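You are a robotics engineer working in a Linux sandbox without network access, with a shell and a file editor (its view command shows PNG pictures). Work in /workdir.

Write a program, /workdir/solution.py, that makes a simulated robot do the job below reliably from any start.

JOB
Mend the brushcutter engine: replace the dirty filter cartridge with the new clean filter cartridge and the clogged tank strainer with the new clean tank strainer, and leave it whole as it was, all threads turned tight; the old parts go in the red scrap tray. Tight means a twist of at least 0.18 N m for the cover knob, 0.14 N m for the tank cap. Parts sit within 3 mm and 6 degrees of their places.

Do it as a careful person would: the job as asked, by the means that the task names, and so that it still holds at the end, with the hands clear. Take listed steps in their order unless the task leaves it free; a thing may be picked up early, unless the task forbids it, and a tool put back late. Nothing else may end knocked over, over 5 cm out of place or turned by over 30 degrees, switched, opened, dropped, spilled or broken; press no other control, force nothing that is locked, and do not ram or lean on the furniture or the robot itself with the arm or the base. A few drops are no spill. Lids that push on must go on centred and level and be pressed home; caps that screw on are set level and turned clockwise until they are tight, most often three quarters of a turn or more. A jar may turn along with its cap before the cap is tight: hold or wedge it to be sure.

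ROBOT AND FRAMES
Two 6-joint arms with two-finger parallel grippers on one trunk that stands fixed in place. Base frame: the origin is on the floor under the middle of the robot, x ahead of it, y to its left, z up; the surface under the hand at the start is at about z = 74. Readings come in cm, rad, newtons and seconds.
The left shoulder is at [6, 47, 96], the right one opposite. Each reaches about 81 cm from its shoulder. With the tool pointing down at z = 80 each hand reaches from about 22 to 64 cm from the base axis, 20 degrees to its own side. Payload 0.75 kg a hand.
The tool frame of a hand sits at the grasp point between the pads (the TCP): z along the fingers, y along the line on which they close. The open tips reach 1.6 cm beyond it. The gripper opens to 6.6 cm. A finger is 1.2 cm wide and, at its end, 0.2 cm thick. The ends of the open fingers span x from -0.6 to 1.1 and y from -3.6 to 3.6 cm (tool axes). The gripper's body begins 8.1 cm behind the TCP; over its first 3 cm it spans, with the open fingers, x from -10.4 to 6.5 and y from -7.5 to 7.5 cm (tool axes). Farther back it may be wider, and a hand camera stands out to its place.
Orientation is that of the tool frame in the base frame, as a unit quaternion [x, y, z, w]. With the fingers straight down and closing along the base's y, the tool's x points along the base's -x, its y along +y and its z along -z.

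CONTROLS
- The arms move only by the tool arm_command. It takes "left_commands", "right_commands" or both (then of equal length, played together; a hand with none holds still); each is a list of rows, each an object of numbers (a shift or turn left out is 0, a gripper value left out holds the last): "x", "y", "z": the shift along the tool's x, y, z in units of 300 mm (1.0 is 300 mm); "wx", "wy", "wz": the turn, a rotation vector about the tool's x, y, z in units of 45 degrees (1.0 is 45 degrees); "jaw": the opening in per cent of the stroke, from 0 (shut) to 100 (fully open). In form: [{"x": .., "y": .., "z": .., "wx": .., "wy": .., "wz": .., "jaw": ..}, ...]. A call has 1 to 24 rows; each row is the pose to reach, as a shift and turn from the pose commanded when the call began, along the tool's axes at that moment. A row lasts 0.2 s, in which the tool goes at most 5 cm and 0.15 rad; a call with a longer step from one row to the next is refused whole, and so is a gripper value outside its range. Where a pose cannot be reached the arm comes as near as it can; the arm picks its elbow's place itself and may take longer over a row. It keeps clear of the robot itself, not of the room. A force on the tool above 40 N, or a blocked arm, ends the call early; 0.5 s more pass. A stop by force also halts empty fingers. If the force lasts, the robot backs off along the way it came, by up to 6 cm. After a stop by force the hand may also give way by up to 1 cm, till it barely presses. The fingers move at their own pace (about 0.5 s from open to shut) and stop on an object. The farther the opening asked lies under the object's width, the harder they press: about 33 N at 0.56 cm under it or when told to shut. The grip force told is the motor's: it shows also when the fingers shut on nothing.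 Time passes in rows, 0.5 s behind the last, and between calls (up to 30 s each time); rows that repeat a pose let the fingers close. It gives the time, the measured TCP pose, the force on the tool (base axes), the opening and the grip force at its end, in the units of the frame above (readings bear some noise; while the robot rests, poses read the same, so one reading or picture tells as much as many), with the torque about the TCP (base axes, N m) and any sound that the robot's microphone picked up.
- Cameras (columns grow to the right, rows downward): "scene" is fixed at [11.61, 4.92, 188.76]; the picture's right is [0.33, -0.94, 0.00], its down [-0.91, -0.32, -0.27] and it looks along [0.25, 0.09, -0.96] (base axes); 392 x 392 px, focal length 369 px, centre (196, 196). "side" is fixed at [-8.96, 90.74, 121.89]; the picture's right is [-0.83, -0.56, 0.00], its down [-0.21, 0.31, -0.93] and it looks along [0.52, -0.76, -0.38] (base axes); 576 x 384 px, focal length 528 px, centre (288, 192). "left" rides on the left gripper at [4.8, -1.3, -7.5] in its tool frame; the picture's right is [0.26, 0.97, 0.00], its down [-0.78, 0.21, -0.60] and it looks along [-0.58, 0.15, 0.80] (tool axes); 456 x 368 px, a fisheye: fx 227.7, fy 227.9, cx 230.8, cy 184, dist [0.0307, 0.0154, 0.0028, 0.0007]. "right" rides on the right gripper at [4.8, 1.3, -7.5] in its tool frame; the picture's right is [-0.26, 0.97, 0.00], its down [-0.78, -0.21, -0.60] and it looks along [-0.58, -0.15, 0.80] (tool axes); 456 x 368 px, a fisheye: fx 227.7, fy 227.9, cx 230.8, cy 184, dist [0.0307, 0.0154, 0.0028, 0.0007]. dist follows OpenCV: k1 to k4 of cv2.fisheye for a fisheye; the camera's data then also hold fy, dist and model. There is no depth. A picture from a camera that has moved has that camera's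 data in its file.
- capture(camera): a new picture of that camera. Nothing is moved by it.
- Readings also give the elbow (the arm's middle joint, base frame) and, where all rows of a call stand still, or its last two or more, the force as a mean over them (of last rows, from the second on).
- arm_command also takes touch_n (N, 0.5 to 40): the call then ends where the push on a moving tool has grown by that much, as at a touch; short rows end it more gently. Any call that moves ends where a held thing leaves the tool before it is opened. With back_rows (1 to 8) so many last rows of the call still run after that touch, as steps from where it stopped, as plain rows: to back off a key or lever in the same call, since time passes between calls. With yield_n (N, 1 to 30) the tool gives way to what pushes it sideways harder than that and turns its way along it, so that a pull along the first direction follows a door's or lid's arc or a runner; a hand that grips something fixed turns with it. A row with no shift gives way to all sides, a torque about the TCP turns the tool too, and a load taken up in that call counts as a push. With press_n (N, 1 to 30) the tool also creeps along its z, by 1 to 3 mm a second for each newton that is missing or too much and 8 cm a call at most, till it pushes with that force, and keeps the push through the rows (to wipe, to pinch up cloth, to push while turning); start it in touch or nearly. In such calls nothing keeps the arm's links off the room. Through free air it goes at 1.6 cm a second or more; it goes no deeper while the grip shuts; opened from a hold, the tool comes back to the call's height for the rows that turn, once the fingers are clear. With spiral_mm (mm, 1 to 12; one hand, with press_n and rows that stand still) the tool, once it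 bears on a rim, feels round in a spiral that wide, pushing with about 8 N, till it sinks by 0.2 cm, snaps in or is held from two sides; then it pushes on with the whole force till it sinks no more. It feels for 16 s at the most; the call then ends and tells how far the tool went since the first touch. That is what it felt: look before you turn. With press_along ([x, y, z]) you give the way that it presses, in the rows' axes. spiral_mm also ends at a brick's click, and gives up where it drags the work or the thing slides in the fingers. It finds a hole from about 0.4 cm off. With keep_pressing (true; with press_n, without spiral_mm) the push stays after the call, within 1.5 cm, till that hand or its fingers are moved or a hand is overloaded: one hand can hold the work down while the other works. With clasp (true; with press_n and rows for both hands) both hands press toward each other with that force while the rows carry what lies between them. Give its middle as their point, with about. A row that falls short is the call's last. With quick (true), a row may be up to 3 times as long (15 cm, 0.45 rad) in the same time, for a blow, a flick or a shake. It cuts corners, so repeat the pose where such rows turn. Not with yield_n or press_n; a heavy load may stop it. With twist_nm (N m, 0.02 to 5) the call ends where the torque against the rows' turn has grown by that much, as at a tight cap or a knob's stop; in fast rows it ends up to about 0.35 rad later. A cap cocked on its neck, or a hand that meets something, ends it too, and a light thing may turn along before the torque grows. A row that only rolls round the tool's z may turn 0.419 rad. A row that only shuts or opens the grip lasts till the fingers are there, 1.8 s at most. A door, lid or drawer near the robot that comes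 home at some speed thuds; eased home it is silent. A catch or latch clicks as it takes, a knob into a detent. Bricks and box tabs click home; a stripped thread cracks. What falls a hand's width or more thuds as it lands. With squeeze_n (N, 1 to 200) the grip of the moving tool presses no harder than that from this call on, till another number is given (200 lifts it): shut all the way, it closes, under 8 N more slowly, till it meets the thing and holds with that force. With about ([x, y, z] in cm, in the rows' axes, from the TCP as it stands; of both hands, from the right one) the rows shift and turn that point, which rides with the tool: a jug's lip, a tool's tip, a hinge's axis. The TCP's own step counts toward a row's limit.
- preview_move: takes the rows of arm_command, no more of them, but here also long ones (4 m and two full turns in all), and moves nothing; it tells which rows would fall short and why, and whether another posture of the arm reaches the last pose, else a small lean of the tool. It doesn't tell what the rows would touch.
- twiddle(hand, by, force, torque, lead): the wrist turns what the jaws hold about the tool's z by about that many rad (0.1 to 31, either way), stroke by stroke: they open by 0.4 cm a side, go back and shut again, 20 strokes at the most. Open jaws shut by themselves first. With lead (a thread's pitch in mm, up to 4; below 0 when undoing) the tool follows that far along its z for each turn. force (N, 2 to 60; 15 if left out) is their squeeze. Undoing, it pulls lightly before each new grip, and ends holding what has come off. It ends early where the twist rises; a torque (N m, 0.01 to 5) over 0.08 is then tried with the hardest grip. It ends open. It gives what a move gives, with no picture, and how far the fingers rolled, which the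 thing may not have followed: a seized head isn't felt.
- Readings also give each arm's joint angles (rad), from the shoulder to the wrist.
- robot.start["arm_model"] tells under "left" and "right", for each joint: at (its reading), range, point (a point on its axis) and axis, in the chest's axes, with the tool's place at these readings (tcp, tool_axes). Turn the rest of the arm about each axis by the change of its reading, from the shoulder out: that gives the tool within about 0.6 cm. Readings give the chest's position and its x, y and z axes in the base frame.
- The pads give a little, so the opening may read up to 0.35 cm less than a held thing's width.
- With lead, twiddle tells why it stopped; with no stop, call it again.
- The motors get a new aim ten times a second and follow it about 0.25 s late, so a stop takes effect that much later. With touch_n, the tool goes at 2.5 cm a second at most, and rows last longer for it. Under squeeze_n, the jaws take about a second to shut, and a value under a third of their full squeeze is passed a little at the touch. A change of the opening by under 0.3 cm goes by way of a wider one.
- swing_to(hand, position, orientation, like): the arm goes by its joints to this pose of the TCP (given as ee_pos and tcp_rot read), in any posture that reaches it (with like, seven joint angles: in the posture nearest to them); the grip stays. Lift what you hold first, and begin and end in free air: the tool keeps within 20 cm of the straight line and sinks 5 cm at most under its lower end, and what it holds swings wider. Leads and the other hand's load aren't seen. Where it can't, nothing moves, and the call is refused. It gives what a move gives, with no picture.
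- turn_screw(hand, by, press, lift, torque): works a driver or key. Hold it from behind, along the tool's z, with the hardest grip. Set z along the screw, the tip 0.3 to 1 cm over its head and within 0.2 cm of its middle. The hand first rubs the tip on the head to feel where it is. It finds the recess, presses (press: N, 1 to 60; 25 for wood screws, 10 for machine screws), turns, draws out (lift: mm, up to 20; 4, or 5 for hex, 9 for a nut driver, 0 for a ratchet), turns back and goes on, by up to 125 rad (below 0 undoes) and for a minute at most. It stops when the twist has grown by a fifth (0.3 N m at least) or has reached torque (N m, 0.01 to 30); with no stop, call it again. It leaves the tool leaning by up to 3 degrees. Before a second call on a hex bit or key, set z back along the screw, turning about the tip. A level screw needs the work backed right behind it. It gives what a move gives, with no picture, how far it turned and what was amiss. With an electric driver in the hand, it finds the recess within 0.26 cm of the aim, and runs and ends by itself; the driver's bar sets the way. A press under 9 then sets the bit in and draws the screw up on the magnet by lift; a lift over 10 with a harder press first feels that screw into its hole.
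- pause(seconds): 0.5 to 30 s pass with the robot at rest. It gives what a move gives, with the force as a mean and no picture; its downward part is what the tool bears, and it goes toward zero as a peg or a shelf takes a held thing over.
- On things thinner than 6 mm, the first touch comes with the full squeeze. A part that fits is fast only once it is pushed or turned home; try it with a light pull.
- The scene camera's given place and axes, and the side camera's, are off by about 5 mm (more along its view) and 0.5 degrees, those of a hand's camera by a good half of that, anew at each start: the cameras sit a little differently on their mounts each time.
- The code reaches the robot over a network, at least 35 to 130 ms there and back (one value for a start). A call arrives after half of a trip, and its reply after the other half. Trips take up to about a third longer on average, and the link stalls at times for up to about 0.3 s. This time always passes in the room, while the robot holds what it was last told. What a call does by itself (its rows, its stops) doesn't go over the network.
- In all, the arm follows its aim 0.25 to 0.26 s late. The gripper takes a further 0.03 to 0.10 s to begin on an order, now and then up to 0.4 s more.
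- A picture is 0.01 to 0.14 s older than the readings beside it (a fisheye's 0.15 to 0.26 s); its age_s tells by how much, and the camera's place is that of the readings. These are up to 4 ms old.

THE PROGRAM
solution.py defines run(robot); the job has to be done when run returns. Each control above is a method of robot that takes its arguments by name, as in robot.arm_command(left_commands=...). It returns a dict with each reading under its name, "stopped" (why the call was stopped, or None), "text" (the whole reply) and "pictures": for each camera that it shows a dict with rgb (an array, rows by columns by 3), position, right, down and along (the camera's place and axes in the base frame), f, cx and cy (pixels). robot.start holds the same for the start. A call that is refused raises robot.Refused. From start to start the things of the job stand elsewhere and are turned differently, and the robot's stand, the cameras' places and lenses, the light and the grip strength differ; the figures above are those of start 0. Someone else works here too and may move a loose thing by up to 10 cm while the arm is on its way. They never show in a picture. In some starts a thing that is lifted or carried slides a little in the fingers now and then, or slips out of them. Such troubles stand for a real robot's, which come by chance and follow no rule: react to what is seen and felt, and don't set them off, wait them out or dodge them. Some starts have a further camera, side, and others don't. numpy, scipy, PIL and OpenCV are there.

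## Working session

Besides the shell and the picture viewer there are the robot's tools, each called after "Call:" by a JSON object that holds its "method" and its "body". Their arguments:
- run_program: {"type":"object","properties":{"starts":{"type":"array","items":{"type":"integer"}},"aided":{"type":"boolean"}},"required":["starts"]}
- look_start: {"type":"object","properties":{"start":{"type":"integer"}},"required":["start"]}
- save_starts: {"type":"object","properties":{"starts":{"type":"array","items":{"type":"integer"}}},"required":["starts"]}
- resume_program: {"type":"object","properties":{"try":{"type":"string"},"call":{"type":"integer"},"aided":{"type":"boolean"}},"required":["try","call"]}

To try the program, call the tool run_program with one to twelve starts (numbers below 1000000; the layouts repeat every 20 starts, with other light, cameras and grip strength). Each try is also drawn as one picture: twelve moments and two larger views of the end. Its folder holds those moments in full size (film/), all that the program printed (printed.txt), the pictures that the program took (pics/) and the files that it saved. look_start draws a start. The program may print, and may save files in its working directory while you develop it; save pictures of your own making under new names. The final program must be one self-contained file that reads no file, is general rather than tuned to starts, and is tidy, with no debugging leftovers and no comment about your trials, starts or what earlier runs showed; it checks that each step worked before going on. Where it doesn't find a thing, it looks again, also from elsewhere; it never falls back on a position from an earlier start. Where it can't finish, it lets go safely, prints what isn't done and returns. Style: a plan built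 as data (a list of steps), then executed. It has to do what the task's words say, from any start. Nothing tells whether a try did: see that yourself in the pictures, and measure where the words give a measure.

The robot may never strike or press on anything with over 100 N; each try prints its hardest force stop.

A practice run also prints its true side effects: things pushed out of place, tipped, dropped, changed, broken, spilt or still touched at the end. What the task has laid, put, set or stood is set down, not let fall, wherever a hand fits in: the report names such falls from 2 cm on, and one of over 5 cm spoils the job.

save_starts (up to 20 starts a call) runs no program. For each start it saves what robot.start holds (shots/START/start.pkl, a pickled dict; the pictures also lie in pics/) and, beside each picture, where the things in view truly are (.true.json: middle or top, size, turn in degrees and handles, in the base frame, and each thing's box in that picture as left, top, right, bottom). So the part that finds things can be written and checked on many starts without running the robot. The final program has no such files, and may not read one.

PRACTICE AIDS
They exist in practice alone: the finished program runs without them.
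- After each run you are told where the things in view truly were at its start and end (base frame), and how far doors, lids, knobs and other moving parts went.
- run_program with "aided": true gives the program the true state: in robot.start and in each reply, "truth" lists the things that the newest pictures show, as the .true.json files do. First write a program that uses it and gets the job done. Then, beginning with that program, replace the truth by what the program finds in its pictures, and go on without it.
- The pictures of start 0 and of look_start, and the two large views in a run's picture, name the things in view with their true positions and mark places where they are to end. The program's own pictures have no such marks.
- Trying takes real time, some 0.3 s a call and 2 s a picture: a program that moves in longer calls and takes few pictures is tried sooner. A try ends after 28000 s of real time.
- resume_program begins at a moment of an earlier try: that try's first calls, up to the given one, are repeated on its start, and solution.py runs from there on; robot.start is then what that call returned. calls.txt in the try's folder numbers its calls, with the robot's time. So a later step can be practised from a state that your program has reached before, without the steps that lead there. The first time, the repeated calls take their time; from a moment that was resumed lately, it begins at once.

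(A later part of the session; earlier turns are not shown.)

```bash
cd /workdir && cat src/50_scene.py
```

```text
# ---------------------------------------------------------------- the things and the bench

@dataclass
class Thread:
    pitch: float
    length: float  # the angle from tight to free
    tight: float  # N m
    undone: float = 0.0


@dataclass(eq=False)
class Thing:
    """Something that the cameras can find; its pose is that of the middle of its top."""

    name: str
    place: str
    tint: Tint
    shape: Shape
    height: float
    seat: str = ""  # what it is stacked on in the engine
    level: float = 0.0  # how high its top is there over the bench
    rise: float = 0.0  # the lift that frees it from there
    mouth: float = 0.0  # the lift up to which it fits closely
    width: float = 0.0  # the fingers' opening when they hold it
    bite: float = 0.0  # how far down its side they reach
    thread: Thread = None
    pose: Pose = None

    def hull(self, pose):
        angles = np.linspace(0, TURN, 48, endpoint=False)
        return pose.outer(np.vstack([self.shape.outline(self.shape.radius, level, angles) for level in (0, -self.height)]))

    def fills(self, arm):
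        """Whether the fingers stand as wide as they do with a full grip on it."""
        return abs(arm.opening - self.width) < 0.28

    def best_fit(self, picture, guesses, tilt=0.003):
        """The pose close to one of the guesses at which most of the thing's edges show, or None if too few do."""
        poses = [fit(picture, self.shape, close, (1, 1, 0.3, tilt, tilt, 0.2), reaches)
                 for guess in guesses for close in likely_poses(picture, self.shape, guess, 0.8, 24, 2)
                 for reaches in ((4, 2.5, 1.5, 1), (2, 1.5, 1))]
        return max((pose for pose in poses if pose.score > 0.4), key=lambda pose: pose.score, default=None)

    def seen_near(self, picture, guess):
        pose = self.best_fit(picture, [guess] + likely_poses(picture, self.shape, guess, 2.5, 12, 2))
        return pose if pose and abs(pose.p[2] - guess.p[2]) < 1.2 else None

    def search(self, pictures, level, taken=()):
        """The pose at about this level at which most pictures show the thing's colour and edges, or None.

        taken: the poses of other things that look like it.
        """
        def likely(pose, share=0.4):
            colours, seen = picture.colours(pose.outer(self.shape.face))
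            return (seen.any() and self.tint.fits(colours[seen]).mean() > share
                    and all(length(pose.p - other.p) > self.shape.radius for other in taken))

        poses, near = [], 0.6 + 0.1 * self.shape.radius
        for picture in pictures:
            rough = likely_poses(picture, self.shape, Pose([*picture.tool.p[:2], BENCH + level]), 28, 12, 30)
            pose = self.best_fit(picture, islice(filter(likely, rough), 3))
            poses += [pose] if pose and likely(pose, 0.75) and abs(pose.p[2] - BENCH - level) < near else []
        groups = [[other for other in poses if length(other.p - pose.p) < near] for pose in poses]
        group = max(groups, key=lambda group: sum(pose.score for pose in group), default=[])
        if len(group) < 2:
            return None
        best = max(group, key=lambda pose: pose.score)
        best.p, best.score = np.median([pose.p for pose in group], 0), sum(pose.score for pose in group)
        return best

    def grasp(self, arm, top, lean, swivel):
        """The tool's pose with its pads on the thing's sides, when that stands with its top at this point."""
        R = arm.aimed(top, lean, swivel)
        return Pose(top + (0.7 * np.cos(lean) + 0.6 * abs(np.sin(lean)) - self.bite) * UP - R @ PINCH, R)


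def all_things():
    red, grey, white = Tint((5, 12), (0.25, 1)), Tint(saturation=(0, 0.28)), Tint(saturation=(0, 0.21), brightness=(0.52, 1))
    cartridge = dict(shape=Shape([(2.7, 0), (0.97, 0), (2.7, -3.4)], (1.85, 0)), height=3.4,
                     seat="air box", level=13.5, rise=6.9, mouth=0.9, width=5.25, bite=1.9)
    strainer = dict(shape=Shape([(1.72, 0), (1.32, 0), (1.72, -1.3), (1.1, -4.2)], (1.53, 0)), height=4.2,
                    seat="tank neck", level=11.0, rise=3.0, mouth=3.0, width=3.36, bite=0.9)
    star = Shape([(1.46, 0), (0.29, 0), (1.63, -1.4)], (0.85, 0), lambda a, z: 1 + 0.1 * np.cos(6 * a) * (z == 0), range(-30, 30, 10))
    oblong = Shape([(7.85, 0), (7.85, -3)], (5, -2.6), lambda a, z: 1 / np.maximum(abs(np.cos(a)), abs(np.sin(a)) * 8 / 9), range(-90, 90, 6))
    return [
        Thing("cover knob", ON_ENGINE, grey, star, 1.8, "air box",
              level=17.4, rise=1.4, mouth=1.4, width=3.15, bite=1.3, thread=Thread(0.1, 6 * TURN, 0.18)),
        Thing("filter cover", ON_ENGINE, red, Shape([(3.22, -1.65), (3.62, -2.05), (1.7, -0.03), (1.8, -1.55), (3.63, -6.05)], (2.7, -1.6)), 6.1,
              "air box", level=15.6, rise=7.5, mouth=3.4, width=3.42, bite=1.2),
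        Thing("dirty cartridge", ON_ENGINE, Tint((20, 25), (0.08, 0.5), (0, 0.85)), **cartridge),
        Thing("clean cartridge", ON_BENCH, Tint((32, 17), (0.2, 1), (0.75, 1)), **cartridge),
        Thing("air box", ON_ENGINE, grey, Shape([(2.98, -0.15), (3.9, -0.9), (0.82, 0.9)], (2, 0)), 4, "air box", level=10.1),
        Thing("tank cap", ON_ENGINE, grey, Shape([(2.61, -0.25), (2.4, 0), (2.61, -2.9)], (1.5, 0)), 3.0, "tank neck",
              level=11.6, rise=2.4, mouth=2.4, width=5.02, bite=1.8, thread=Thread(0.4, 2 * TURN, 0.14)),
        Thing("clogged strainer", ON_ENGINE, Tint((31, 22), (0.08, 0.7)), **strainer),
        Thing("clean strainer", ON_BENCH, white, **strainer),
        Thing("tank neck", ON_ENGINE, white, Shape([(1.3, 0)], (1.65, 0)), 1.7, "tank neck", level=9.7),
        Thing("scrap tray", ON_BENCH, red, oblong, 3.0),
    ]


class Scene:
    """Where the things are, where the bench is bare, and how high everything stands."""

    CELL = 0.5
    GRID = level_grid(np.array([45, 5, BENCH]), 60, CELL)
    # The engine in its own frame: the two seats, and blocks as (x range, y range, height).
    SEATS = {"air box": np.array([10, 0, 0]), "tank neck": np.array([-10.45, -1.55, 0])}
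    BLOCKS = [((-15.5, 15.5), (-8.5, 8.5), 0.8), ((-14.8, -6), (-6.5, 6), 8), ((-3.5, 3.5), (-3.5, 3.5), 15.4),
              ((-1, 3.3), (-1, 3.3), 18.3), ((-3.5, 3), (4, 7.5), 14), ((-5, 7), (-9, -4), 11), ((3.5, 10), (-4, 4), 9.5)]
    STUD_HEIGHT, ENGINE_HEIGHT, TRAY_FLOOR = 17.0, 18.3, 0.4
    ROBOT_FRONT = 22.0  # nearer than this, a hand at the bench would meet the robot's body

    def __init__(self):
        self.things = {thing.name: thing for thing in all_things()}
        self.tray = self.things["scrap tray"]
        self.known, self.sought = False, None
        self.clutter, self.shunned = [], []
        self.wood, self.bare = {}, None

    def at(self, place):
        return [thing for thing in self.things.values() if thing.place == place]

    def loose(self):
        return [self.tray] + [thing for thing in self.at(ON_BENCH) + self.at(IN_TRAY) if thing is not self.tray]

    def stack(self, seat):
        """The seat and what is on it, from the bottom up."""
        return sorted((thing for thing in self.at(ON_ENGINE) if thing.seat == seat), key=lambda thing: thing.level)

    def seated(self, part):
        """Where the part's top is when it sits in the engine."""
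        return np.r_[self.stack(part.seat)[-1].pose.p[:2], BENCH + part.level]

    @property
    def engine(self):
        (a, b), (own_a, own_b) = (self.things[name].pose.p for name in self.SEATS), self.SEATS.values()
        R = turn((bearing(a - b) - bearing(own_a - own_b)) * UP)
        return Pose([*((a + b - R @ (own_a + own_b)) / 2)[:2], BENCH], R)

    def in_tray(self, point):
        return all(abs(self.tray.pose.inner(point)) < (7.5, 7.5, 4))

    def note(self, thing, pose):
        """Record where a thing was seen; what lies under it or in it is where that puts it."""
        for other in self.things.values():
            if thing is self.tray and other.place == IN_TRAY:
                other.pose = other.pose.shifted(pose.p - thing.pose.p)
            elif thing.place == other.place == ON_ENGINE and thing.seat == other.seat:
                other.pose = Pose([*pose.p[:2], BENCH + other.level])
        thing.pose = pose
        if thing.width and thing in self.loose() and self.tray.pose:
            thing.place = IN_TRAY if self.in_tray(pose.p) else ON_BENCH

    def update(self, pictures):
        """Map the bench and find everything that lies open to view."""
        self.map_bench(pictures)
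        for thing in [self.stack(seat)[-1] for seat in self.SEATS] + self.loose():
            pose = self.search(thing, pictures, thing.level if thing.place == ON_ENGINE else None)
            if pose:
                self.note(thing, pose)
            elif thing is self.sought and thing.width:
                thing.place = LOST
        missing = [thing.name for thing in self.things.values() if thing.pose is None]
        if missing:
            raise Failed("not found: " + ", ".join(missing))
        self.known, self.sought = True, None
        for part in self.at(LOST):
            self.trace(part, pictures)

    def search(self, thing, pictures, level=None):
        """Find a thing with its top at a level over the bench, or else standing loose."""
        twins = [other.pose for other in self.loose() if other.shape is thing.shape and other is not thing]
        return thing.search(pictures, level or thing.height + self.TRAY_FLOOR / 2, twins)

    def trace(self, part, pictures):
        """Find a part that is lost, off its seat or on it."""
        for level in (None, part.level, part.level + part.mouth / 2, part.level + part.mouth):
            pose = self.search(part, pictures, level)
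            if pose and (level is None or length((pose.p - self.seated(part))[:2]) < 1.5):
                part.place = ON_ENGINE if level else ON_BENCH
                self.note(part, pose)
                return
        self.sought = part

    def map_bench(self, pictures):
        """The bench is bare where most pictures show the colour that prevails at its level for their camera."""
        votes = 0
        for arm in {picture.arm for picture in pictures}:
            own = [picture for picture in pictures if picture.arm is arm]
            colours, seen = map(np.array, zip(*(picture.colours(self.GRID) for picture in own)))
            seen &= [length(self.GRID - picture.pose.p) < 2.2 * (picture.pose.p[2] - BENCH) for picture in own]
            hue, saturation, brightness = hsv(colours[seen])
            coloured = saturation > 0.25
            usual = coloured & (abs(wrap(hue - np.bincount(hue[coloured].astype(int)).argmax(), 360)) < 6)
            hue, saturation, brightness = (np.median(values[usual]) for values in (hue, saturation, brightness))
            self.wood[arm] = Tint((hue, 12), (saturation - 0.14, saturation + 0.17), (0.5 * brightness, 1))
            votes += (seen * np.where(self.wood[arm].fits(colours), 1, -1)).sum(0)
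        self.bare = votes > 0

    def note_clutter(self, spots):
        """Keep the clusters of surveyed spots that stand high and are no part of the engine."""
        spots = spots[(spots[:, 2] > BENCH + 5.5) & (abs(self.engine.inner(spots)[:, :2]) > (17, 11)).any(1)]
        self.clutter = spots[(length(spots[:, None] - spots) < 6).sum(1) > 2]

    def cells(self, points):
        return np.clip(np.round((points - self.GRID[0, 0])[..., :2] / self.CELL), 0, len(self.GRID) - 1).astype(np.int32)

    def heights(self, margin, without=()):
        """A map of how high things stand, widened by a margin; a wide margin also shuns the clutter."""
        if not self.known:
            return np.full(self.GRID.shape[:2], BENCH + self.ENGINE_HEIGHT + margin)
        solids = [self.engine.outer(lattice(x, y, (top, top), step=40)) for x, y, top in self.BLOCKS]
        solids += [t.hull(t.pose) for t in self.things.values() if t.place not in (IN_HAND, LOST) and t not in without]
        if self.things["air box"] not in without:
            solids.append(circle(0.4, BENCH + self.STUD_HEIGHT) + self.things["air box"].pose.p * (1, 1, 0))
        if margin > 1:
            solids += [spot + circle(0.5, 10) for spot in self.clutter]
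        ground = np.full(self.GRID.shape[:2], BENCH - margin, np.float32)
        for solid in sorted(solids, key=lambda solid: solid[:, 2].max()):
            cv2.fillConvexPoly(ground, cv2.convexHull(self.cells(solid)[:, ::-1].copy()), float(solid[:, 2].max()))
        size = 2 * round(margin / self.CELL) + 1
        return cv2.dilate(ground, cv2.getStructuringElement(cv2.MORPH_ELLIPSE, (size, size))) + 0.8 * margin

    def skyline(self):
        """What a travelling hand stays over: the things that are known, and any small ones that lie about."""
        return np.maximum(self.heights(2), BENCH + 4)

    def above(self, ground, points):
        return (points[:, 2] > ground[tuple(self.cells(points).T)]).all()

    def free_spots(self, part):
        """Bare points of the bench with room for the part, and how much room there is to spare."""
        free = self.bare & (self.heights(0.5, [part]) < BENCH) & (self.GRID[..., 0] > self.ROBOT_FRONT)
        for point in self.shunned:
            free &= length((self.GRID - point)[..., :2]) > 1
        room = (ndimage.distance_transform_edt(free) * self.CELL - part.shape.radius)[::4, ::4]
        return self.GRID[::4, ::4][room > 1.5], room[room > 1.5]
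```

```bash
cd /workdir && cat src/70_job.py
```

```text
# ---------------------------------------------------------------- the work

@dataclass
class Hold:
    """A part in a hand: how far the tool leans against the part's axis, and where the part's top is in the tool's frame."""

    arm: Arm
    part: Thing
    lean: float
    top: np.ndarray

    @property
    def pose(self):
        return Pose(self.top, FINGERS_DOWN @ turn([0, self.lean, 0]))

    @property
    def empty(self):
        return self.arm.opening < self.part.width - 0.6

    def tool_at(self, top, swivel):
        R = self.arm.aimed(top, self.lean, swivel)
        return Pose(top - R @ self.top, R)

    def measure(self, picture):
        """See how the part sits in the fingers, in which it may have slid or swung."""
        if self.empty:
            raise Failed(f"the {self.part.name} has left the fingers")
        poses = []
        for swing, slide in product((0, 12, -12, 25, -25), (0, 0.6, 1.2, -0.6)):
            guess = picture.tool * self.pose.turned([0, swing * DEG, 0], PINCH) * Pose(-slide * UP)
            pose = self.part.best_fit(picture, [guess], tilt=0.1)
            if pose and abs(picture.tool.inner(pose.p)[1]) < 0.3:
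                poses.append(pose)
                if pose.score > 0.6:
                    break
        if poses:
            seen = picture.tool.inverse() * max(poses, key=lambda pose: pose.score)
            self.top, self.lean = seen.p, np.arctan2(-seen.R[0, 2], -seen.R[2, 2])


class Job:
    """The skills that the plan's steps call for."""

    # Where each hand goes to look over the bench, with lean and swivel in degrees; it rests at the last place.
    VIEWS = {
        "left": [((27, 33, 106), 0, -10), ((44, 34, 100), 0, 70), ((44, 30, 100), 0, -70), ((42, 16, 98), 30, 0),
                 ((26, 22, 106), 0, -20), ((44, 8, 99), 25, 30), ((40, 26, 98), 0, 20), ((48, 38, 98), 0, 25),
                 ((46, 52, 100), 0, -15), ((28, 48, 106), 0, 0)],
        "right": [((34, -24, 108), 0, 0), ((36, -10, 99), 0, -70), ((38, -10, 99), 0, 70), ((44, -4, 98), 32, 0),
                  ((28, -2, 104), 0, 0), ((46, -12, 100), 10, 25), ((42, -32, 104), 0, -10), ((28, -48, 106), 0, 0)],
    }

    def __init__(self, robot):
        self.robot = robot
        self.arms = [Arm(robot, side) for side in self.VIEWS]
        self.scene = Scene()
        self.router = Router(self.scene, self.arms)
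        self.pictures = [Picture(robot.start["pictures"][arm.side], arm) for arm in self.arms]
        self.calibrated = False
        self.hold = None

    # ---- moving about

    def holding(self, arm):
        return self.hold is not None and self.hold.arm is arm

    def clear(self, arm, ground, pose):
        """Whether the hand and its load stay over the map at this pose."""
        load = self.hold.part.hull(self.hold.pose) if self.holding(arm) else HAND[:1]
        return self.scene.above(ground, pose.outer(np.vstack([HAND, load])))

    def over(self, arm, ground, pose):
        """The pose, raised till it is clear."""
        poses = (arm.in_reach(pose.raised(by)) for by in range(30))
        return next((pose for pose in poses if self.clear(arm, ground, pose)), arm.in_reach(pose.raised(30)))

    def travel(self, arm, goal):
        """Go up, across and down, no higher than it takes, with the other arm out of the way."""
        for other in self.arms:
            if other is not arm:
                self.rest(other)
        self.fly(arm, goal)

    def fly(self, arm, goal):
        ground, ends = self.scene.skyline(), (arm.pose, goal)
        if length((goal.p - arm.pose.p)[:2]) + 10 * length(arm.pose.error_to(goal)[3:]) < 1:
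            return arm.move(goal)
        for level in np.arange(BENCH + 8, BENCH + 34, 2):
            corners = [arm.in_reach(end.raised(level - end.p[2])) if level > end.p[2] else end for end in ends]
            path = corners[:1] + arm.line(*corners, step=1.5)
            if all(self.clear(arm, ground, pose) for pose in path) and arm.reaches(*path[::2]):
                break
        corners = [corner for corner, end in zip(corners, ends) if corner is not end]
        return arm.move(*corners, goal, step=2.5 if self.holding(arm) else 3.5, swing=0.12 if self.holding(arm) else 0.25)

    def view_pose(self, arm, view, shift=(0, 0, 0)):
        point, lean, swivel = np.add(view[0], shift), view[1] * DEG, view[2] * DEG
        return self.over(arm, self.scene.skyline(), Pose(point, arm.aimed(point, lean, swivel)))

    def rest(self, arm):
        home = self.VIEWS[arm.side][-1]
        if length(arm.pose.p - home[0]) > 8:
            self.fly(arm, self.view_pose(arm, home))

    # ---- looking

    def views(self, arm):
        """The arm's usual views, after some round the place on its side where a thing is sought."""
        sought = self.scene.sought
        near = sought and abs(sought.pose.p[1] - arm.shoulder[1]) < 52
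        points = circle(5, BENCH + 22, 3) + (sought.pose.p[0] - 4, sought.pose.p[1], 0) if near else []
        return [(point, 0, 0) for point in points] + self.VIEWS[arm.side]

    def survey(self, attempt):
        """Look over the bench with both hands, from other places at each attempt."""
        shift = min(attempt, 1) * np.array([3 * np.cos(2.4 * attempt), 4 * np.sin(2.4 * attempt), 1])
        self.scene.known, pictures = False, []
        for arm in self.arms:
            for view in self.views(arm):
                self.travel(arm, self.view_pose(arm, view, shift))
                pictures.append(self.look(arm))
        if self.calibrated:
            return self.scene.update(pictures)
        self.pictures += pictures
        for arm in self.arms:
            find_mount(arm, [picture for picture in self.pictures if picture.arm is arm])
        spots, doubt = calibrate(self.arms, self.pictures[-2 * len(pictures):])
        if doubt > 0.6 * DEG:
            raise Failed("the pictures show too little to calibrate the arms")
        self.scene.update(pictures)
        self.scene.note_clutter(spots)
        self.calibrated = True

    def look(self, arm):
        picture = arm.look()
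        if self.holding(arm):
            self.hold.measure(picture)
            picture.hide(self.hold.part.hull(picture.tool * self.hold.pose))
        return picture

    def locate(self, thing, picture):
        pose = thing.seen_near(picture, thing.pose)
        if not pose:
            self.scene.sought = thing
            raise Failed(f"the {thing.name} isn't where it was expected")
        self.scene.note(thing, pose)

    def look_past_load(self, arm, near, points):
        """Take a picture from the pose close to the given one at which the held part hides least of the points."""
        trial, ground = self.look(arm), self.scene.skyline()

        def merit(pose):
            trial.pose = pose * arm.mount
            return trial.colours(points)[1].mean() - 0.02 * length(pose.p - near.p) - (not arm.reaches(pose))

        side = near.R[:, 1]
        shifts = [across * side + ahead * np.cross(side, UP) + up * UP
                  for across, ahead, up in product((0, -5, 5, -9, 9), (0, 3, -3), (0, 4, 10))]
        self.travel(arm, max((self.over(arm, ground, near.shifted(shift)) for shift in shifts), key=merit))
        return self.look(arm)

    # ---- taking and putting

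    def reach_for(self, part, grip, swivel):
        """Bring the open fingers round the part, by a look from close by."""
        arm = grip.arm
        for _ in range(3):
            before = part.pose.p
            self.travel(arm, arm.stand_off(part.grasp(arm, before, grip.lean, swivel)))
            self.locate(part, self.look(arm))
            if length(part.pose.p - before) < 0.7:
                break
        arm.approach(part.grasp(arm, part.pose.p, grip.lean, swivel), 0.2)

    def pinch(self, arm, part, force=SQUEEZE):
        arm.jaws(0, force)
        if abs(arm.opening - part.width) > 0.28:
            self.scene.sought = part
            raise Failed(f"the fingers missed the {part.name}")

    def let_go(self, arm, part):
        """Open, back off and see where the part stands."""
        arm.jaws(STROKE)
        arm.move(arm.stand_off(arm.pose), step=1)
        self.locate(part, self.look(arm))

    def take(self, part, grip):
        arm, seated = grip.arm, part.place == ON_ENGINE
        self.reach_for(part, grip, grip.swivel - grip.swing)
        self.pinch(arm, part)
        top = arm.pose.inner(part.pose.p) * (1, 0, 1)
        if seated and part.thread:
            self.unscrew(part, grip)
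        elif not arm.lift(1):
            raise Failed(f"the {part.name} is stuck")
        self.hold, part.place = Hold(arm, part, grip.lean, top), IN_HAND
        free = BENCH + part.level + part.rise + 1.2 if seated else part.pose.p[2] + 2
        arm.move(arm.pose.raised(max(free - arm.pose.outer(top)[2], 0.5)), step=0.8)

    def inspect(self, site, grip):
        """Look at the site again just before the part goes there."""
        arm, part, scene = grip.arm, site.part, self.scene
        near = self.hold.tool_at(site.top, grip.swivel).raised(site.rise + 2)
        if site.place == ON_BENCH:
            patch = site.top + np.vstack([circle(r, -part.height) for r in np.arange(0.5, part.shape.radius + 1, 0.5)])
            colours, seen = self.look_past_load(arm, near, patch).colours(patch)
            if (seen & ~scene.wood[arm].fits(colours)).mean() > 0.2:
                scene.shunned.append(site.top)
                raise Failed(f"the spot for the {part.name} isn't free")
            return
        base = scene.tray if site.place == IN_TRAY else scene.stack(part.seat)[-1]
        before = base.pose.p
        self.locate(base, self.look_past_load(arm, near, base.pose.outer(base.shape.points)))
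        site.top = site.top + (base.pose.p - before) * (1, 1, 0)

    def put(self, site, grip):
        arm, part, hold, seat = grip.arm, site.part, self.hold, site.place == ON_ENGINE
        self.inspect(site, grip)
        self.travel(arm, hold.tool_at(site.top, grip.swivel).raised(site.rise + 1.5))
        self.look(arm)
        goal = hold.tool_at(site.top, grip.swivel)
        proud = site.thread.pitch * site.thread.length / TURN if site.thread else 0
        arm.approach(goal.raised(0.6 + part.mouth * seat), 0.12 if seat else 0.4)
        down = arm.lower(goal.raised(proud), RUBS if seat else ())
        if not down or (seat and length((arm.pose.p - goal.p)[:2]) > 0.45):
            arm.move(goal.raised(site.rise + 1.5), step=0.8)
            self.scene.shunned.append(site.top)
            raise Missed(f"the {part.name} doesn't go down")
        self.hold, part.place, part.pose = None, site.place, Pose(site.top + proud * UP)
        if site.thread:
            site.thread.undone = site.thread.length
        self.let_go(arm, part)
        if seat and (abs(part.pose.p - site.top - proud * UP) > (0.4, 0.4, 0.45)).any():
            raise Missed(f"the {part.name} doesn't sit right")

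    def bring(self, part, place):
        """Carry the part to a place, handing it over by way of the bench where need be."""
        for _ in range(4):
            takes = [Grip(self.hold.arm, self.hold.lean, 0, 0, 0)] if self.hold else self.router.takes(part)
            leg = self.router.first_leg(part, place, takes)
            if not self.hold:
                self.take(part, leg.take)
            self.put(leg.site, leg.put)
            if part.place == place:
                return
        raise Failed(f"the {part.name} isn't {place}")

    # ---- threads

    def helix(self, arm, part, angle, step):
        """Poses that turn the pinched part along its thread, anticlockwise."""
        start = arm.pose
        axis = start.outer(start.inner(part.pose.p) * (1, 0, 1))
        angles = np.linspace(0, angle, int(abs(angle) / step) + 2)[1:]
        return [start.turned(a * UP, axis).raised(part.thread.pitch * a / TURN) for a in angles]

    def stroke(self, arm, part, angle, **options):
        """Turn the pinched part, slowly near the tight end of its thread, and count how far it is undone."""
        before, near_tight = arm.swivel(arm.pose), part.thread.undone + min(angle, 0) < 0.6
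        try:
            arm.guide(self.helix(arm, part, angle, 0.07 if near_tight else 0.13), **options)
        finally:
            part.thread.undone = min(part.thread.undone + arm.swivel(arm.pose) - before, part.thread.length)

    def regrip(self, part, grip, swivel, force=SQUEEZE):
        """Let go, swing round the part to the swivel, look at it and pinch it again."""
        arm, thread = grip.arm, part.thread
        arm.jaws(STROKE)
        part.pose = Pose(self.scene.seated(part) + max(thread.undone, 0) / TURN * thread.pitch * UP)
        now = arm.swivel(arm.pose)
        swivels = np.linspace(now, swivel, int(abs(swivel - now) / 0.28) + 2)[1:]
        arm.move(*(part.grasp(arm, part.pose.p, grip.lean, s) for s in swivels), swing=0.33, rest=2)
        self.scene.note(part, part.seen_near(self.look(arm), part.pose) or part.pose)
        goal = part.grasp(arm, part.pose.p, grip.lean, swivel)
        if length(goal.p - arm.pose.p) > 0.3:
            arm.approach(goal, 0.2)
        self.pinch(arm, part, force)

    def unscrew(self, part, grip):
        """Undo the pinched part stroke by stroke, till a light pull lifts it."""
        arm, thread = grip.arm, part.thread
        for _ in range(int((thread.length + 1.5 * TURN) / (2 * grip.swing)) + 1):
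            self.stroke(arm, part, 2 * grip.swing)
            if thread.undone >= thread.length:
                if arm.lift(0.8):
                    return
                arm.guide([arm.pose.raised(-0.4)])
            self.regrip(part, grip, grip.swivel - grip.swing)
        raise Failed(f"the {part.name} doesn't come off")

    def wrench(self, part, grip):
        """Turn on by small steps with the full grip; tells whether the twist got well beyond tight."""
        arm, swing = grip.arm, min(grip.swing, 35 * DEG)
        self.regrip(part, grip, grip.swivel + swing, FULL_SQUEEZE)
        arm.guide([arm.pose])
        for pose in self.helix(arm, part, -2 * swing, 3.5 * DEG):
            arm.follow([pose], onward=True)
            if arm.twist_about(part.pose.p) > 2.5 * part.thread.tight:
                return True
        return False

    # ---- the plan's verbs

    def take_off(self, part):
        if part.place != ON_BENCH:
            self.bring(part, ON_BENCH)

    def scrap(self, part):
        if part.place != IN_TRAY:
            self.bring(part, IN_TRAY)

    def fit(self, part):
        self.bring(part, ON_ENGINE)

    def tighten(self, part):
        if part.place != ON_ENGINE:
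            self.fit(part)
        grip = min(self.router.takes(part), key=lambda grip: grip.cost, default=None)
        if grip is None:
            raise Failed(f"no hand can turn the {part.name}")
        arm, thread = grip.arm, part.thread
        self.reach_for(part, grip, grip.swivel + grip.swing)
        self.pinch(arm, part)
        while thread.undone > -1.5 * TURN:
            if thread.undone > thread.length - TURN / 2:
                arm.lower(arm.pose)
            try:
                self.stroke(arm, part, -2 * grip.swing, twist_nm=0.15)
            except Resisted:
                if self.wrench(part, grip):
                    thread.undone = 0
                    break
            self.regrip(part, grip, grip.swivel + grip.swing)
        part.pose = Pose(self.scene.seated(part))
        self.let_go(arm, part)
        if thread.undone or part.pose.p[2] > BENCH + part.level + 0.35:
            thread.undone = thread.length
            self.fit(part)
            raise Missed(f"the {part.name} didn't run down its thread")

    # ---- running the plan

    def recover(self):
        """After a failure: keep a part that is still held, let go of anything else, and rise clear of the work."""
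        for arm in self.arms:
            if self.holding(arm):
                arm.jaws(0)
                if self.hold.empty:
                    part = self.scene.sought = self.hold.part
                    self.hold, part.place, part.pose = None, LOST, Pose(arm.pose.p)
            if not self.holding(arm):
                arm.jaws(STROKE)
            arm.guide([arm.pose])
            safe = self.over(arm, self.scene.skyline(), arm.pose)
            if safe.p[2] > arm.pose.p[2] + 0.5:
                arm.move(safe, step=1.5)

    def perform(self, verb, name):
        """Do a step of the plan; tells whether it worked."""
        scene = self.scene
        for attempt in range(ATTEMPTS):
            try:
                if attempt:
                    self.recover()
                if scene.at(LOST) or not scene.known:
                    self.survey(attempt)
                for part in scene.at(LOST):
                    raise Failed(f"the {part.name} is lost")
                getattr(self, verb.replace(" ", "_"))(scene.things[name])
                return True
            except (Failed, self.robot.Refused) as failure:
                scene.known &= isinstance(failure, Missed)
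                print(f"{verb} {name}: {failure}")
        return False

    def finish(self, tidy):
        """Leave the hands empty and clear of the work."""
        for attempt in range(3):
            try:
                if attempt or not tidy:
                    self.recover()
                if self.hold:
                    self.survey(attempt)
                    self.bring(self.hold.part, ON_BENCH)
                for arm in self.arms:
                    self.rest(arm)
                return
            except (Failed, self.robot.Refused) as failure:
                print(f"clearing the hands: {failure}")


def run(robot):
    job, steps = Job(robot), list(PLAN)
    while steps and job.perform(*steps[0]):
        steps.pop(0)
    job.finish(tidy=not steps)
    print("Not done: " + "; ".join(map(" ".join, steps)) if steps else "Done: both parts are renewed and the engine is closed.")
```

```bash
cd /workdir && cat src/60_route.py
```

```text
# ---------------------------------------------------------------- choosing arms, grips and places

def hand_points():
    """Points on the open fingers, their rail, the two cameras' housings and the wrist, in the tool's frame."""
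    sections = [((0, 1.1), (3.2, 3.6), 1.6), ((-0.7, 1.6), (3.2, 4.3), -1),
                ((-1.8, 2.4), (3.3, 5.2), -3.5), ((-2.6, 2.9), (3.3, 7), -5.5)]
    boxes = [((-3.7, 3.7), (-7.7, 7.7), (-11.1, -7.5)), ((4, 7), (-3.2, 3.2), (-10, -6.8)),
             ((-12, -4), (-3.2, 3.2), (-14, -9.3)), ((-4.5, 4.5), (-4.5, 4.5), (-23, -13))]
    finger = np.vstack([lattice(x, y, (z, z), step=1) for x, y, z in sections])
    return np.vstack([finger, finger * (1, -1, 1)] + [lattice(*box, step=2) for box in boxes])


HAND = hand_points()


@dataclass
class Grip:
    """How a hand stands on a part; on a thread it can swing so far to either side of its swivel."""

    arm: Arm
    lean: float
    swivel: float
    swing: float
    cost: float


@dataclass(eq=False)
class Site:
    """A place at which a part is taken or put, by the point where its top is."""

    scene: Scene
    part: Thing
    place: str
    top: np.ndarray
    cost: float = 0.0
    grips: dict = field(default_factory=dict)

    def __post_init__(self):
        near = {ON_ENGINE: self.scene.stack(self.part.seat), IN_TRAY: [self.scene.tray]}.get(self.place, [])
        self.tight, self.wide = (self.scene.heights(margin, near + [self.part]) for margin in (0.5, 2))
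        self.rise = self.part.rise if self.place == ON_ENGINE else 0
        self.thread = self.part.thread if self.place == ON_ENGINE else None

    def grip(self, arm, lean):
        """The best grip here with this arm and lean, or None."""
        if (arm, lean) not in self.grips:
            self.grips[arm, lean] = (self.turning_grip if self.thread else self.plain_grip)(arm, lean)
        return self.grips[arm, lean]

    def stances(self, arm, lean):
        """Swivels at which the hand has room, each with its cost and the poses that the arm has to reach."""
        for swivel in np.arange(-140, 141, 10) * DEG:
            pose = self.part.grasp(arm, self.top, lean, swivel)
            stretch = arm.stretch(pose)
            if stretch < EASY_REACH and self.scene.above(self.tight, pose.outer(HAND)):
                cramped = not self.scene.above(self.wide, pose.outer(HAND))
                cost = 3 * abs(lean) + 0.5 * max(stretch - 55, 0) + abs(swivel) + 2 * cramped
                yield cost, swivel, (pose, pose.raised(self.rise + 1.5) if self.rise else arm.in_reach(pose.raised(5)))

    def plain_grip(self, arm, lean):
        stances = sorted(self.stances(arm, lean), key=lambda stance: stance[0])
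        return next((Grip(arm, lean, swivel, 0, cost) for cost, swivel, poses in stances if arm.reaches(*poses)), None)

    def turning_grip(self, arm, lean):
        swivels = np.array([swivel for _, swivel, poses in self.stances(arm, lean) if arm.reaches(*poses)])
        arc = max(np.split(swivels, np.flatnonzero(np.diff(swivels) > 11 * DEG) + 1), key=len)
        if len(arc) < 5:
            return None
        return Grip(arm, lean, arc.mean(), np.ptp(arc) / 2, 8 * lean ** 2 + 0.2 * self.thread.length / np.ptp(arc))


class Router:
    """Finds out which hand carries a part, and by way of which spot on the bench if neither reaches both ends."""

    LEANS = np.radians([0, 10, 15, 20, 25, 30, 35, 40])

    def __init__(self, scene, arms):
        self.scene, self.arms = scene, arms

    def takes(self, part):
        """The grips with which the part can be taken where it is."""
        site = Site(self.scene, part, part.place, part.pose.p)
        return [grip for arm, lean in product(self.arms, self.LEANS) if (grip := site.grip(arm, lean))]

    def targets(self, part, place):
        if place == ON_ENGINE:
            return [Site(self.scene, part, place, self.scene.seated(part))]
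        others = [thing.pose.p for thing in self.scene.things.values() if thing.place == IN_TRAY and thing is not part]
        points = self.scene.tray.pose.outer([(x, y, 0) for x in (-2.8, 2.8) for y in (-2.8, 2.8)])
        return [Site(self.scene, part, place, np.r_[point[:2], BENCH + Scene.TRAY_FLOOR + part.height])
                for point in points if all(length((point - other)[:2]) > 6.5 for other in others)]

    def spots(self, part, arms):
        """Free sites on the bench for these arms, best first; the few that both arms reach are kept for handing over."""
        points, room = self.scene.free_spots(part)
        away = {arm: length((points - arm.shoulder)[:, :2]) for arm in self.arms}
        costs = 0.6 * np.maximum(5 - room, 0) + 0.04 * length(points - part.pose.p)
        costs += sum(0.25 * np.maximum(abs(away[arm] - 45) - 9, 0) for arm in arms)
        costs += sum(0.25 * np.maximum(72 - away[arm], 0) for arm in self.arms if arm not in arms)
        for k in np.argsort(costs)[:150]:
            yield Site(self.scene, part, ON_BENCH, points[k] + part.height * UP, costs[k])

    @staticmethod
    def leg(takes, sites):
        """The cheapest way to carry a part to one of the sites without a change of grip, or None."""
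        legs = [SimpleNamespace(take=take, site=site, put=put, cost=take.cost + put.cost + site.cost)
                for take in takes for site in sites if (put := site.grip(take.arm, take.lean))]
        return min(legs, key=lambda leg: leg.cost, default=None)

    def first_leg(self, part, place, takes):
        arms = {min(takes, key=lambda take: take.cost).arm} if takes else set()
        targets = [] if place == ON_BENCH else self.targets(part, place)
        ends = [grip for site, arm, lean in product(targets, self.arms, self.LEANS) if (grip := site.grip(arm, lean))]
        if not takes or (place != ON_BENCH and not ends):
            raise Failed(f"no hand can bring the {part.name} to its place")
        if ends:
            arms.add(min(ends, key=lambda end: end.cost).arm)

        def stopover(spot):
            leg = self.leg(takes, [spot])
            if leg and ends:
                onward = self.leg(ends, [spot])
                leg.cost += 2 + onward.cost if onward else np.inf
            return leg

        direct = self.leg(takes, targets)
        stopovers = (leg for leg in map(stopover, self.spots(part, arms)) if leg and leg.cost < np.inf)
        legs = [direct] if direct else list(islice(stopovers, 12))
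        if not legs:
            raise Failed(f"there is no room for the {part.name} on the bench")
        return min(legs, key=lambda leg: leg.cost)
```

```bash
cd /workdir && cat src/30_calib.py src/40_vision.py; diff -r src tmp/src_013
```

```text
# ---------------------------------------------------------------- self-calibration

def features(picture):
    """SIFT features of the picture as a camera looking straight down would see it."""
    half, focal = 330, 200.0
    grid = np.indices((2 * half + 1,) * 2).transpose(1, 2, 0)
    pixels = picture.lens(np.dstack([(grid - half) / focal, -np.ones(grid.shape[:2])]) @ picture.pose.R)
    grey = cv2.cvtColor(picture.sample(picture.rgb, pixels), cv2.COLOR_RGB2GRAY)
    clear = picture.sample(cv2.erode(picture.clear, np.ones((15, 15))), pixels) > 0.99
    points, codes = cv2.SIFT_create(contrastThreshold=0.006).detectAndCompute(grey, clear.astype(np.uint8))
    keep = [k for k, point in enumerate(points) if point.size < 9]
    places = np.array([points[k].pt[::-1] for k in keep]).reshape(-1, 2) - 0.25
    flat = (places - half) / focal
    return SimpleNamespace(flat=flat, rays=unit(np.c_[flat, -np.ones(len(flat))]) @ picture.pose.R,
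                           codes=codes[keep] if keep else [], angles=np.array([points[k].angle for k in keep]))


def matches(a, b):
    """Pairs of features that look alike and agree with one motion of the camera."""
    if min(len(a.codes), len(b.codes)) < 12:
        return []
    pairs = np.array([(m.queryIdx, m.trainIdx) for m, other in cv2.BFMatcher().knnMatch(a.codes, b.codes, 2)
                      if m.distance < 0.75 * other.distance
                      and abs(wrap(a.angles[m.queryIdx] - b.angles[m.trainIdx], 360)) < 25])
    if len(pairs) < 12:
        return []
    _, good = cv2.findEssentialMat(a.flat[pairs[:, 0]], b.flat[pairs[:, 1]], np.eye(3), cv2.RANSAC, 0.999, 0.0035)
    return pairs[good.ravel() > 0] if good is not None and good.sum() >= 10 else []


def tracks(pictures):
    """Sightings of the same spots from several places: picture numbers, spot numbers and rays."""
    found = [features(picture) for picture in pictures]
    first = np.cumsum([0] + [len(f.flat) for f in found])
    links = np.array([(first[i] + m, first[j] + n) for i in range(len(found)) for j in range(i)
                      for m, n in matches(found[i], found[j])]).reshape(-1, 2)
    _, label = connected_components(coo_matrix((np.ones(len(links)), links.T), (first[-1],) * 2), directed=False)
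    view = np.repeat(np.arange(len(found)), np.diff(first))
    eyes = np.array([picture.pose.p for picture in pictures])
    keep = np.zeros(len(label), bool)
    for spot in np.flatnonzero(np.bincount(label) >= 2):
        views = view[label == spot]
        keep[label == spot] = len(set(views)) == len(views) and np.ptp(eyes[views], axis=0).max() > 3
    return view[keep], np.unique(label[keep], return_inverse=True)[1], np.vstack([f.rays for f in found])[keep]


def find_mount(arm, pictures):
    """Find where the camera sits on the hand from the open fingers, which stay sharp in the mean of its pictures."""
    edges = [pair for sign in (-1, 1) for pair in pairwise(FINGER_OUTLINE * (1, sign, 1))]
    points, next_points = (np.vstack([a + np.outer(np.linspace(0.12, 0.88, 16) + on, b - a) for a, b in edges]) for on in (0, 0.01))
    fingers = SimpleNamespace(points=points, next_points=next_points, visible=lambda eye: True)
    mean = copy(pictures[0])
    mean.colour, mean.clear, mean.pose = np.mean([p.colour for p in pictures], 0), np.ones_like(mean.clear), arm.told_mount
    pose = fit(mean, fingers, Pose(), [1.0] * 3 + [0.8 * DEG] * 3, reaches=(16, 10, 6, 3, 1.5, 1))
    if pose.score < 0.7:
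        raise Failed(f"the {arm.side} camera doesn't show its fingers")
    arm.seen_mount = pose.inverse() * arm.told_mount
    arm.calibrate(arm.errors)


def calibrate(arms, pictures):
    """Find both arms' errors by bundle adjustment, with the bench top as the level.

    Returns the spots that were seen and the remaining doubt about the hands' tilt (rad).
    """
    view, spot, rays = tracks(pictures)
    if len(view) < 100:
        return np.zeros((0, 3)), np.inf
    size, count = len(ERROR_SPREAD), spot.max() + 1
    prior = np.tile(ERROR_SPREAD ** -2.0, len(arms))

    def summed(values):
        total = np.zeros((count,) + values.shape[1:])
        np.add.at(total, spot, values)
        return total

    spots = None
    for step in range(50):
        poses = [p.arm.pose_at(p.joints) * p.arm.mount for p in pictures]
        eyes = np.array([pose.p for pose in poses])[view]
        seen = np.einsum("nij,nj->ni", np.array([pose.R for pose in poses])[view], rays)
        if spots is None:
            spots = summed(eyes + seen * ((BENCH + 3 - eyes[:, 2]) / seen[:, 2])[:, None]) / np.bincount(spot)[:, None]
        twists = np.zeros((len(pictures), 6, len(prior)))
        for twist, picture in zip(twists, pictures):
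            first = arms.index(picture.arm) * size
            twist[:, first:first + size] = picture.arm.camera_jacobian(picture.joints)
        way = unit(spots[spot] - eyes)
        noise = max(0.4, 20 * 0.8 ** step) / pictures[0].focal[0]
        weight = 1 / np.hypot(noise, length(way - seen))[:, None, None]
        miss = (way - seen)[:, :, None] * weight
        by_spot = (np.eye(3) - way[:, :, None] * way[:, None]) / length(spots[spot] - eyes)[:, None, None] * weight
        by_error = np.concatenate([skew(seen) * weight, -by_spot], 2) @ twists[view]
        normal = summed(by_spot @ by_spot) + 0.01 * np.eye(3)
        pull, coupling = summed(by_spot @ miss), summed(by_spot @ by_error)
        doubt = np.sqrt(np.linalg.inv(normal)[:, 2, 2])
        if step >= 22:
            height = spots[:, 2] - BENCH
            free_height = height - np.linalg.solve(normal, pull)[:, 2, 0]
            band = np.hypot(max(0.1, 0.8 * 0.88 ** (step - 22)), doubt)
            on_bench = np.exp(-0.5 * (free_height / band) ** 2) * (doubt < 0.4) / band ** 2
            normal[:, 2, 2] += on_bench
            pull[:, 2, 0] += on_bench * height
        inverse = np.linalg.inv(normal)
        errors = np.concatenate([arm.errors for arm in arms])
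        reduced = (np.einsum("nki,nkj->ij", by_error, by_error) + np.diag(prior)
                   - np.einsum("nki,nkj->ij", coupling, inverse @ coupling))
        slope = (by_error * miss).sum((0, 1)) + prior * errors - (coupling * (inverse @ pull)).sum((0, 1))
        change = -np.linalg.solve(reduced, slope)
        spots -= np.clip((inverse @ (pull + coupling @ change[:, None]))[..., 0], -5, 5)
        for arm, own in zip(arms, (errors + change).reshape(-1, size)):
            arm.calibrate(own)
    for picture in pictures:
        picture.place()
    tilt = twists[:, :2] @ np.linalg.inv(reduced) @ twists[:, :2].transpose(0, 2, 1)
    sure = (summed(1.0 * (length(way - seen) < 2 * noise)) >= 3) & (doubt < 0.5)
    return spots[sure], np.sqrt(np.trace(tilt, axis1=1, axis2=2).max())


# ---------------------------------------------------------------- finding things by their edges

def hsv(colours):
    flat = np.float32(colours).reshape(-1, 1, 3) / 255
    return np.moveaxis(cv2.cvtColor(flat, cv2.COLOR_RGB2HSV).reshape(np.shape(colours)), -1, 0)


@dataclass
class Tint:
    """A range of colours: a hue and its tolerance in degrees, and limits of saturation and brightness."""

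    hue: tuple = (0, 180)
    saturation: tuple = (0, 1)
    brightness: tuple = (0, 1)

    def fits(self, colours):
        hue, saturation, brightness = hsv(colours)
        return ((abs(wrap(hue - self.hue[0], 360)) <= self.hue[1]) & (saturation == np.clip(saturation, *self.saturation))
                & (brightness == np.clip(brightness, *self.brightness)))


class Shape:
    """The edges of a thing, with the origin in the middle of its top.

    rings: (radius, level) of the edges that show; face: a ring that shows the thing's colour;
    profile: the radius' factor by angle and level; yaws: the turns (degrees) that look different.
    """

    def __init__(self, rings, face, profile=lambda angle, level: 1, yaws=(0,)):
        self.rings, self.face, self.profile, self.yaws = np.array(rings, float), circle(*face), profile, yaws
        self.radius = self.rings[:, 0].max()
        ring, angle = np.array([(k, a) for k, (radius, _) in enumerate(rings)
                                for a in np.linspace(0, 2 * np.pi, int(12 + 24 * radius), endpoint=False)]).T
        radius, level = self.rings[ring.astype(int)].T
        self.points, self.next_points = self.outline(radius, level, angle), self.outline(radius, level, angle + 0.01)

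    def outline(self, radius, level, angle):
        radius = radius * self.profile(angle, level)
        return np.c_[radius * np.cos(angle), radius * np.sin(angle), level + 0 * angle]

    def visible(self, eye):
        """Which edge points the thing itself doesn't hide from an eye in its own frame."""
        seen = np.ones(len(self.points), bool)
        for radius, level in self.rings:
            share = (level - self.points[:, 2]) / (eye[2] - self.points[:, 2])
            x, y, _ = (self.points + share[:, None] * (eye - self.points)).T
            seen &= (share <= 0) | (np.hypot(x, y) > radius * self.profile(np.arctan2(y, x), level))
        return seen


def edge_profiles(picture, shape, pose, steps):
    """The shape's edge points in view, their normals in the picture, and the strength of the edges at steps along these."""
    pixels = picture.pixels(pose.outer(shape.points))
    along = unit(picture.pixels(pose.outer(shape.next_points)) - pixels)[:, None]
    across = along[..., ::-1] * (1, -1)
    lines = pixels[:, None] + steps[:, None] * across
    colours = np.array([[picture.sample(picture.colour, lines + side * across + k * along) for k in (-1, 0, 1)]
                        for side in (-0.7, 0.7)])
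    contrast, slant = length((colours[1] - colours[0]).mean(0)), length((colours[:, 2] - colours[:, 0]).mean(0))
    peaks = (contrast == cv2.dilate(contrast, np.ones((1, 5)))) & (contrast > 4 + 1.5 * slant)
    peaks[:, [0, -1]] = False
    overexposed = colours.mean((0, 1, -1)).min(1) > 235
    seen = shape.visible(pose.inner(picture.pose.p)) & (picture.sample(picture.clear, pixels) > 0.99) & ~overexposed
    return shape.points[seen], across[seen, 0], (peaks * np.sqrt(contrast))[seen]


def fit(picture, shape, guess, spread, reaches):
    """Fit the shape's edges to the picture; spread: the doubt about the guess in x, y, z and about x, y, z.

    The pose comes with a score, the share of the edges in view that are there.
    """
    def moved(change):
        return guess.turned(change[3:], guess.p).shifted(change[:3])

    def offsets(change):
        return (picture.pixels(moved(change).outer(points)) * across).sum(1)

    change, prior = np.zeros(6), np.array(spread, float) ** -2
    for reach in reaches:
        steps = np.arange(-2 * reach, 2 * reach + 0.01, 0.25)
        points, across, strength = edge_profiles(picture, shape, moved(change), steps)
        slopes = (np.array([offsets(change + step) for step in 1e-4 * np.eye(6)]) - offsets(change)).T / 1e-4
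        apart = np.tile(steps, (len(points), 1))
        for noise in np.geomspace(0.8, 0.4, 6) * reach:
            share = strength * np.exp(-0.5 * (apart / noise) ** 2)
            share /= share.sum(1, keepdims=True) + 2
            step = np.linalg.solve(slopes.T * share.sum(1) @ slopes + np.diag(prior),
                                   slopes.T @ (share * apart).sum(1) - prior * change)
            change, apart = change + step, apart - (slopes @ step)[:, None]
    pose = moved(change)
    pose.score = (strength * (abs(apart) < 0.6)).any(1).sum() / max(len(points), 0.35 * len(shape.points))
    return pose


def level_grid(centre, span, cell):
    steps = np.arange(-span, span + cell / 2, cell)
    return centre + np.stack(np.meshgrid(steps, steps, [0], indexing="ij"), -1)[:, :, 0]


def likely_poses(picture, shape, guess, span, cells, count):
    """Poses level with the guess and within span of it at which the picture's edges run like the shape's."""
    cell, eye, half = shape.radius / cells, picture.pose.p, 2 * cells
    centre = guess.outer(shape.rings[0, 1] * UP)
    grid = level_grid(centre, span + 1.5 * shape.radius, cell)
    colour, clear = picture.colours(grid)
    down, right = np.gradient(cv2.GaussianBlur(colour, (0, 0), 0.8), axis=(0, 1))
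    edges = ((down + 1j * right) ** 2).sum(2)
    edges *= clear / (abs(edges) + 20)
    poses = [guess * Pose(R=turn(yaw * DEG * UP)) for yaw in shape.yaws]
    scores = []
    for pose in poses:
        rays = pose.outer([shape.points, shape.next_points])[:, shape.visible(pose.inner(eye))] - eye
        first, second = (eye - centre + rays * (centre - eye)[2] / rays[..., 2:])[..., :2] / cell + half
        template = np.zeros((2 * half + 1,) * 2, complex)
        np.add.at(template, tuple(np.clip(first.round(), 0, 2 * half).astype(int).T), -(unit(second - first) @ (1, 1j)) ** 2)
        scores.append(sum(cv2.filter2D(part(edges), -1, part(template) / len(first), borderType=cv2.BORDER_CONSTANT)
                          for part in (np.real, np.imag)))
    score, best = np.max(scores, 0) * (length(grid - centre) <= span), np.argmax(scores, 0)
    peaks = np.argwhere((score == cv2.dilate(score, np.ones((5, 5)))) & (score > 0.1))
    return [poses[best[at]].shifted(grid[at] - centre) for at in sorted(map(tuple, peaks), key=lambda at: -score[at])[:count]]


diff -r src/20_arm.py tmp/src_013/20_arm.py
194,195c194
<         """Move through free air, and learn from the result where the command stands; a stretched arm is slow to arrive."""
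<         rest += int(2 * np.clip(self.stretch(goals[-1]) - 51, 0, 6))
---
>         """Move through free air, and learn from the result where the command stands."""
diff -r src/50_scene.py tmp/src_013/50_scene.py
33,36d32
<     def fills(self, arm):
<         """Whether the fingers stand as wide as they do with a full grip on it."""
<         return abs(arm.opening - self.width) < 0.28
< 
53c49
<         def likely(pose, share=0.4):
---
>         def likely(pose):
55c51
<             return (seen.any() and self.tint.fits(colours[seen]).mean() > share
---
>             return (seen.any() and self.tint.fits(np.median(colours[seen], 0))
58c54
<         poses, near = [], 0.6 + 0.1 * self.shape.radius
---
>         poses = []
62,63c58,59
<             poses += [pose] if pose and likely(pose, 0.75) and abs(pose.p[2] - BENCH - level) < near else []
<         groups = [[other for other in poses if length(other.p - pose.p) < near] for pose in poses]
---
>             poses += [pose] if pose and likely(pose) and abs(pose.p[2] - BENCH - level) < 0.8 else []
>         groups = [[other for other in poses if length(other.p - pose.p) < 0.6 + 0.1 * self.shape.radius] for pose in poses]
diff -r src/60_route.py tmp/src_013/60_route.py
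4,8c4,5
<     """Points on the open fingers, their rail, the two cameras' housings and the wrist, in the tool's frame."""
<     sections = [((0, 1.1), (3.2, 3.6), 1.6), ((-0.7, 1.6), (3.2, 4.3), -1),
<                 ((-1.8, 2.4), (3.3, 5.2), -3.5), ((-2.6, 2.9), (3.3, 7), -5.5)]
<     boxes = [((-3.7, 3.7), (-7.7, 7.7), (-11.1, -7.5)), ((4, 7), (-3.2, 3.2), (-10, -6.8)),
<              ((-12, -4), (-3.2, 3.2), (-14, -9.3)), ((-4.5, 4.5), (-4.5, 4.5), (-23, -13))]
---
>     """Points on the open fingers, the gripper's body and the wrist, in the tool's frame."""
>     sections = [((0, 1.1), (3.2, 3.6), 1.6), ((-0.7, 1.6), (3.2, 4.3), -1), ((-1.8, 2.4), (3.3, 5.2), -3.5), ((-2.6, 2.9), (3.3, 7), -5.5)]
10c7,8
<     return np.vstack([finger, finger * (1, -1, 1)] + [lattice(*box, step=2) for box in boxes])
---
>     return np.vstack([finger, finger * (1, -1, 1), lattice((-10.4, 6.5), (-7.5, 7.5), (-11.1, -8.1), step=1.5),
>                       lattice((-6, 6), (-5, 5), (-25, -13), step=3)])
```

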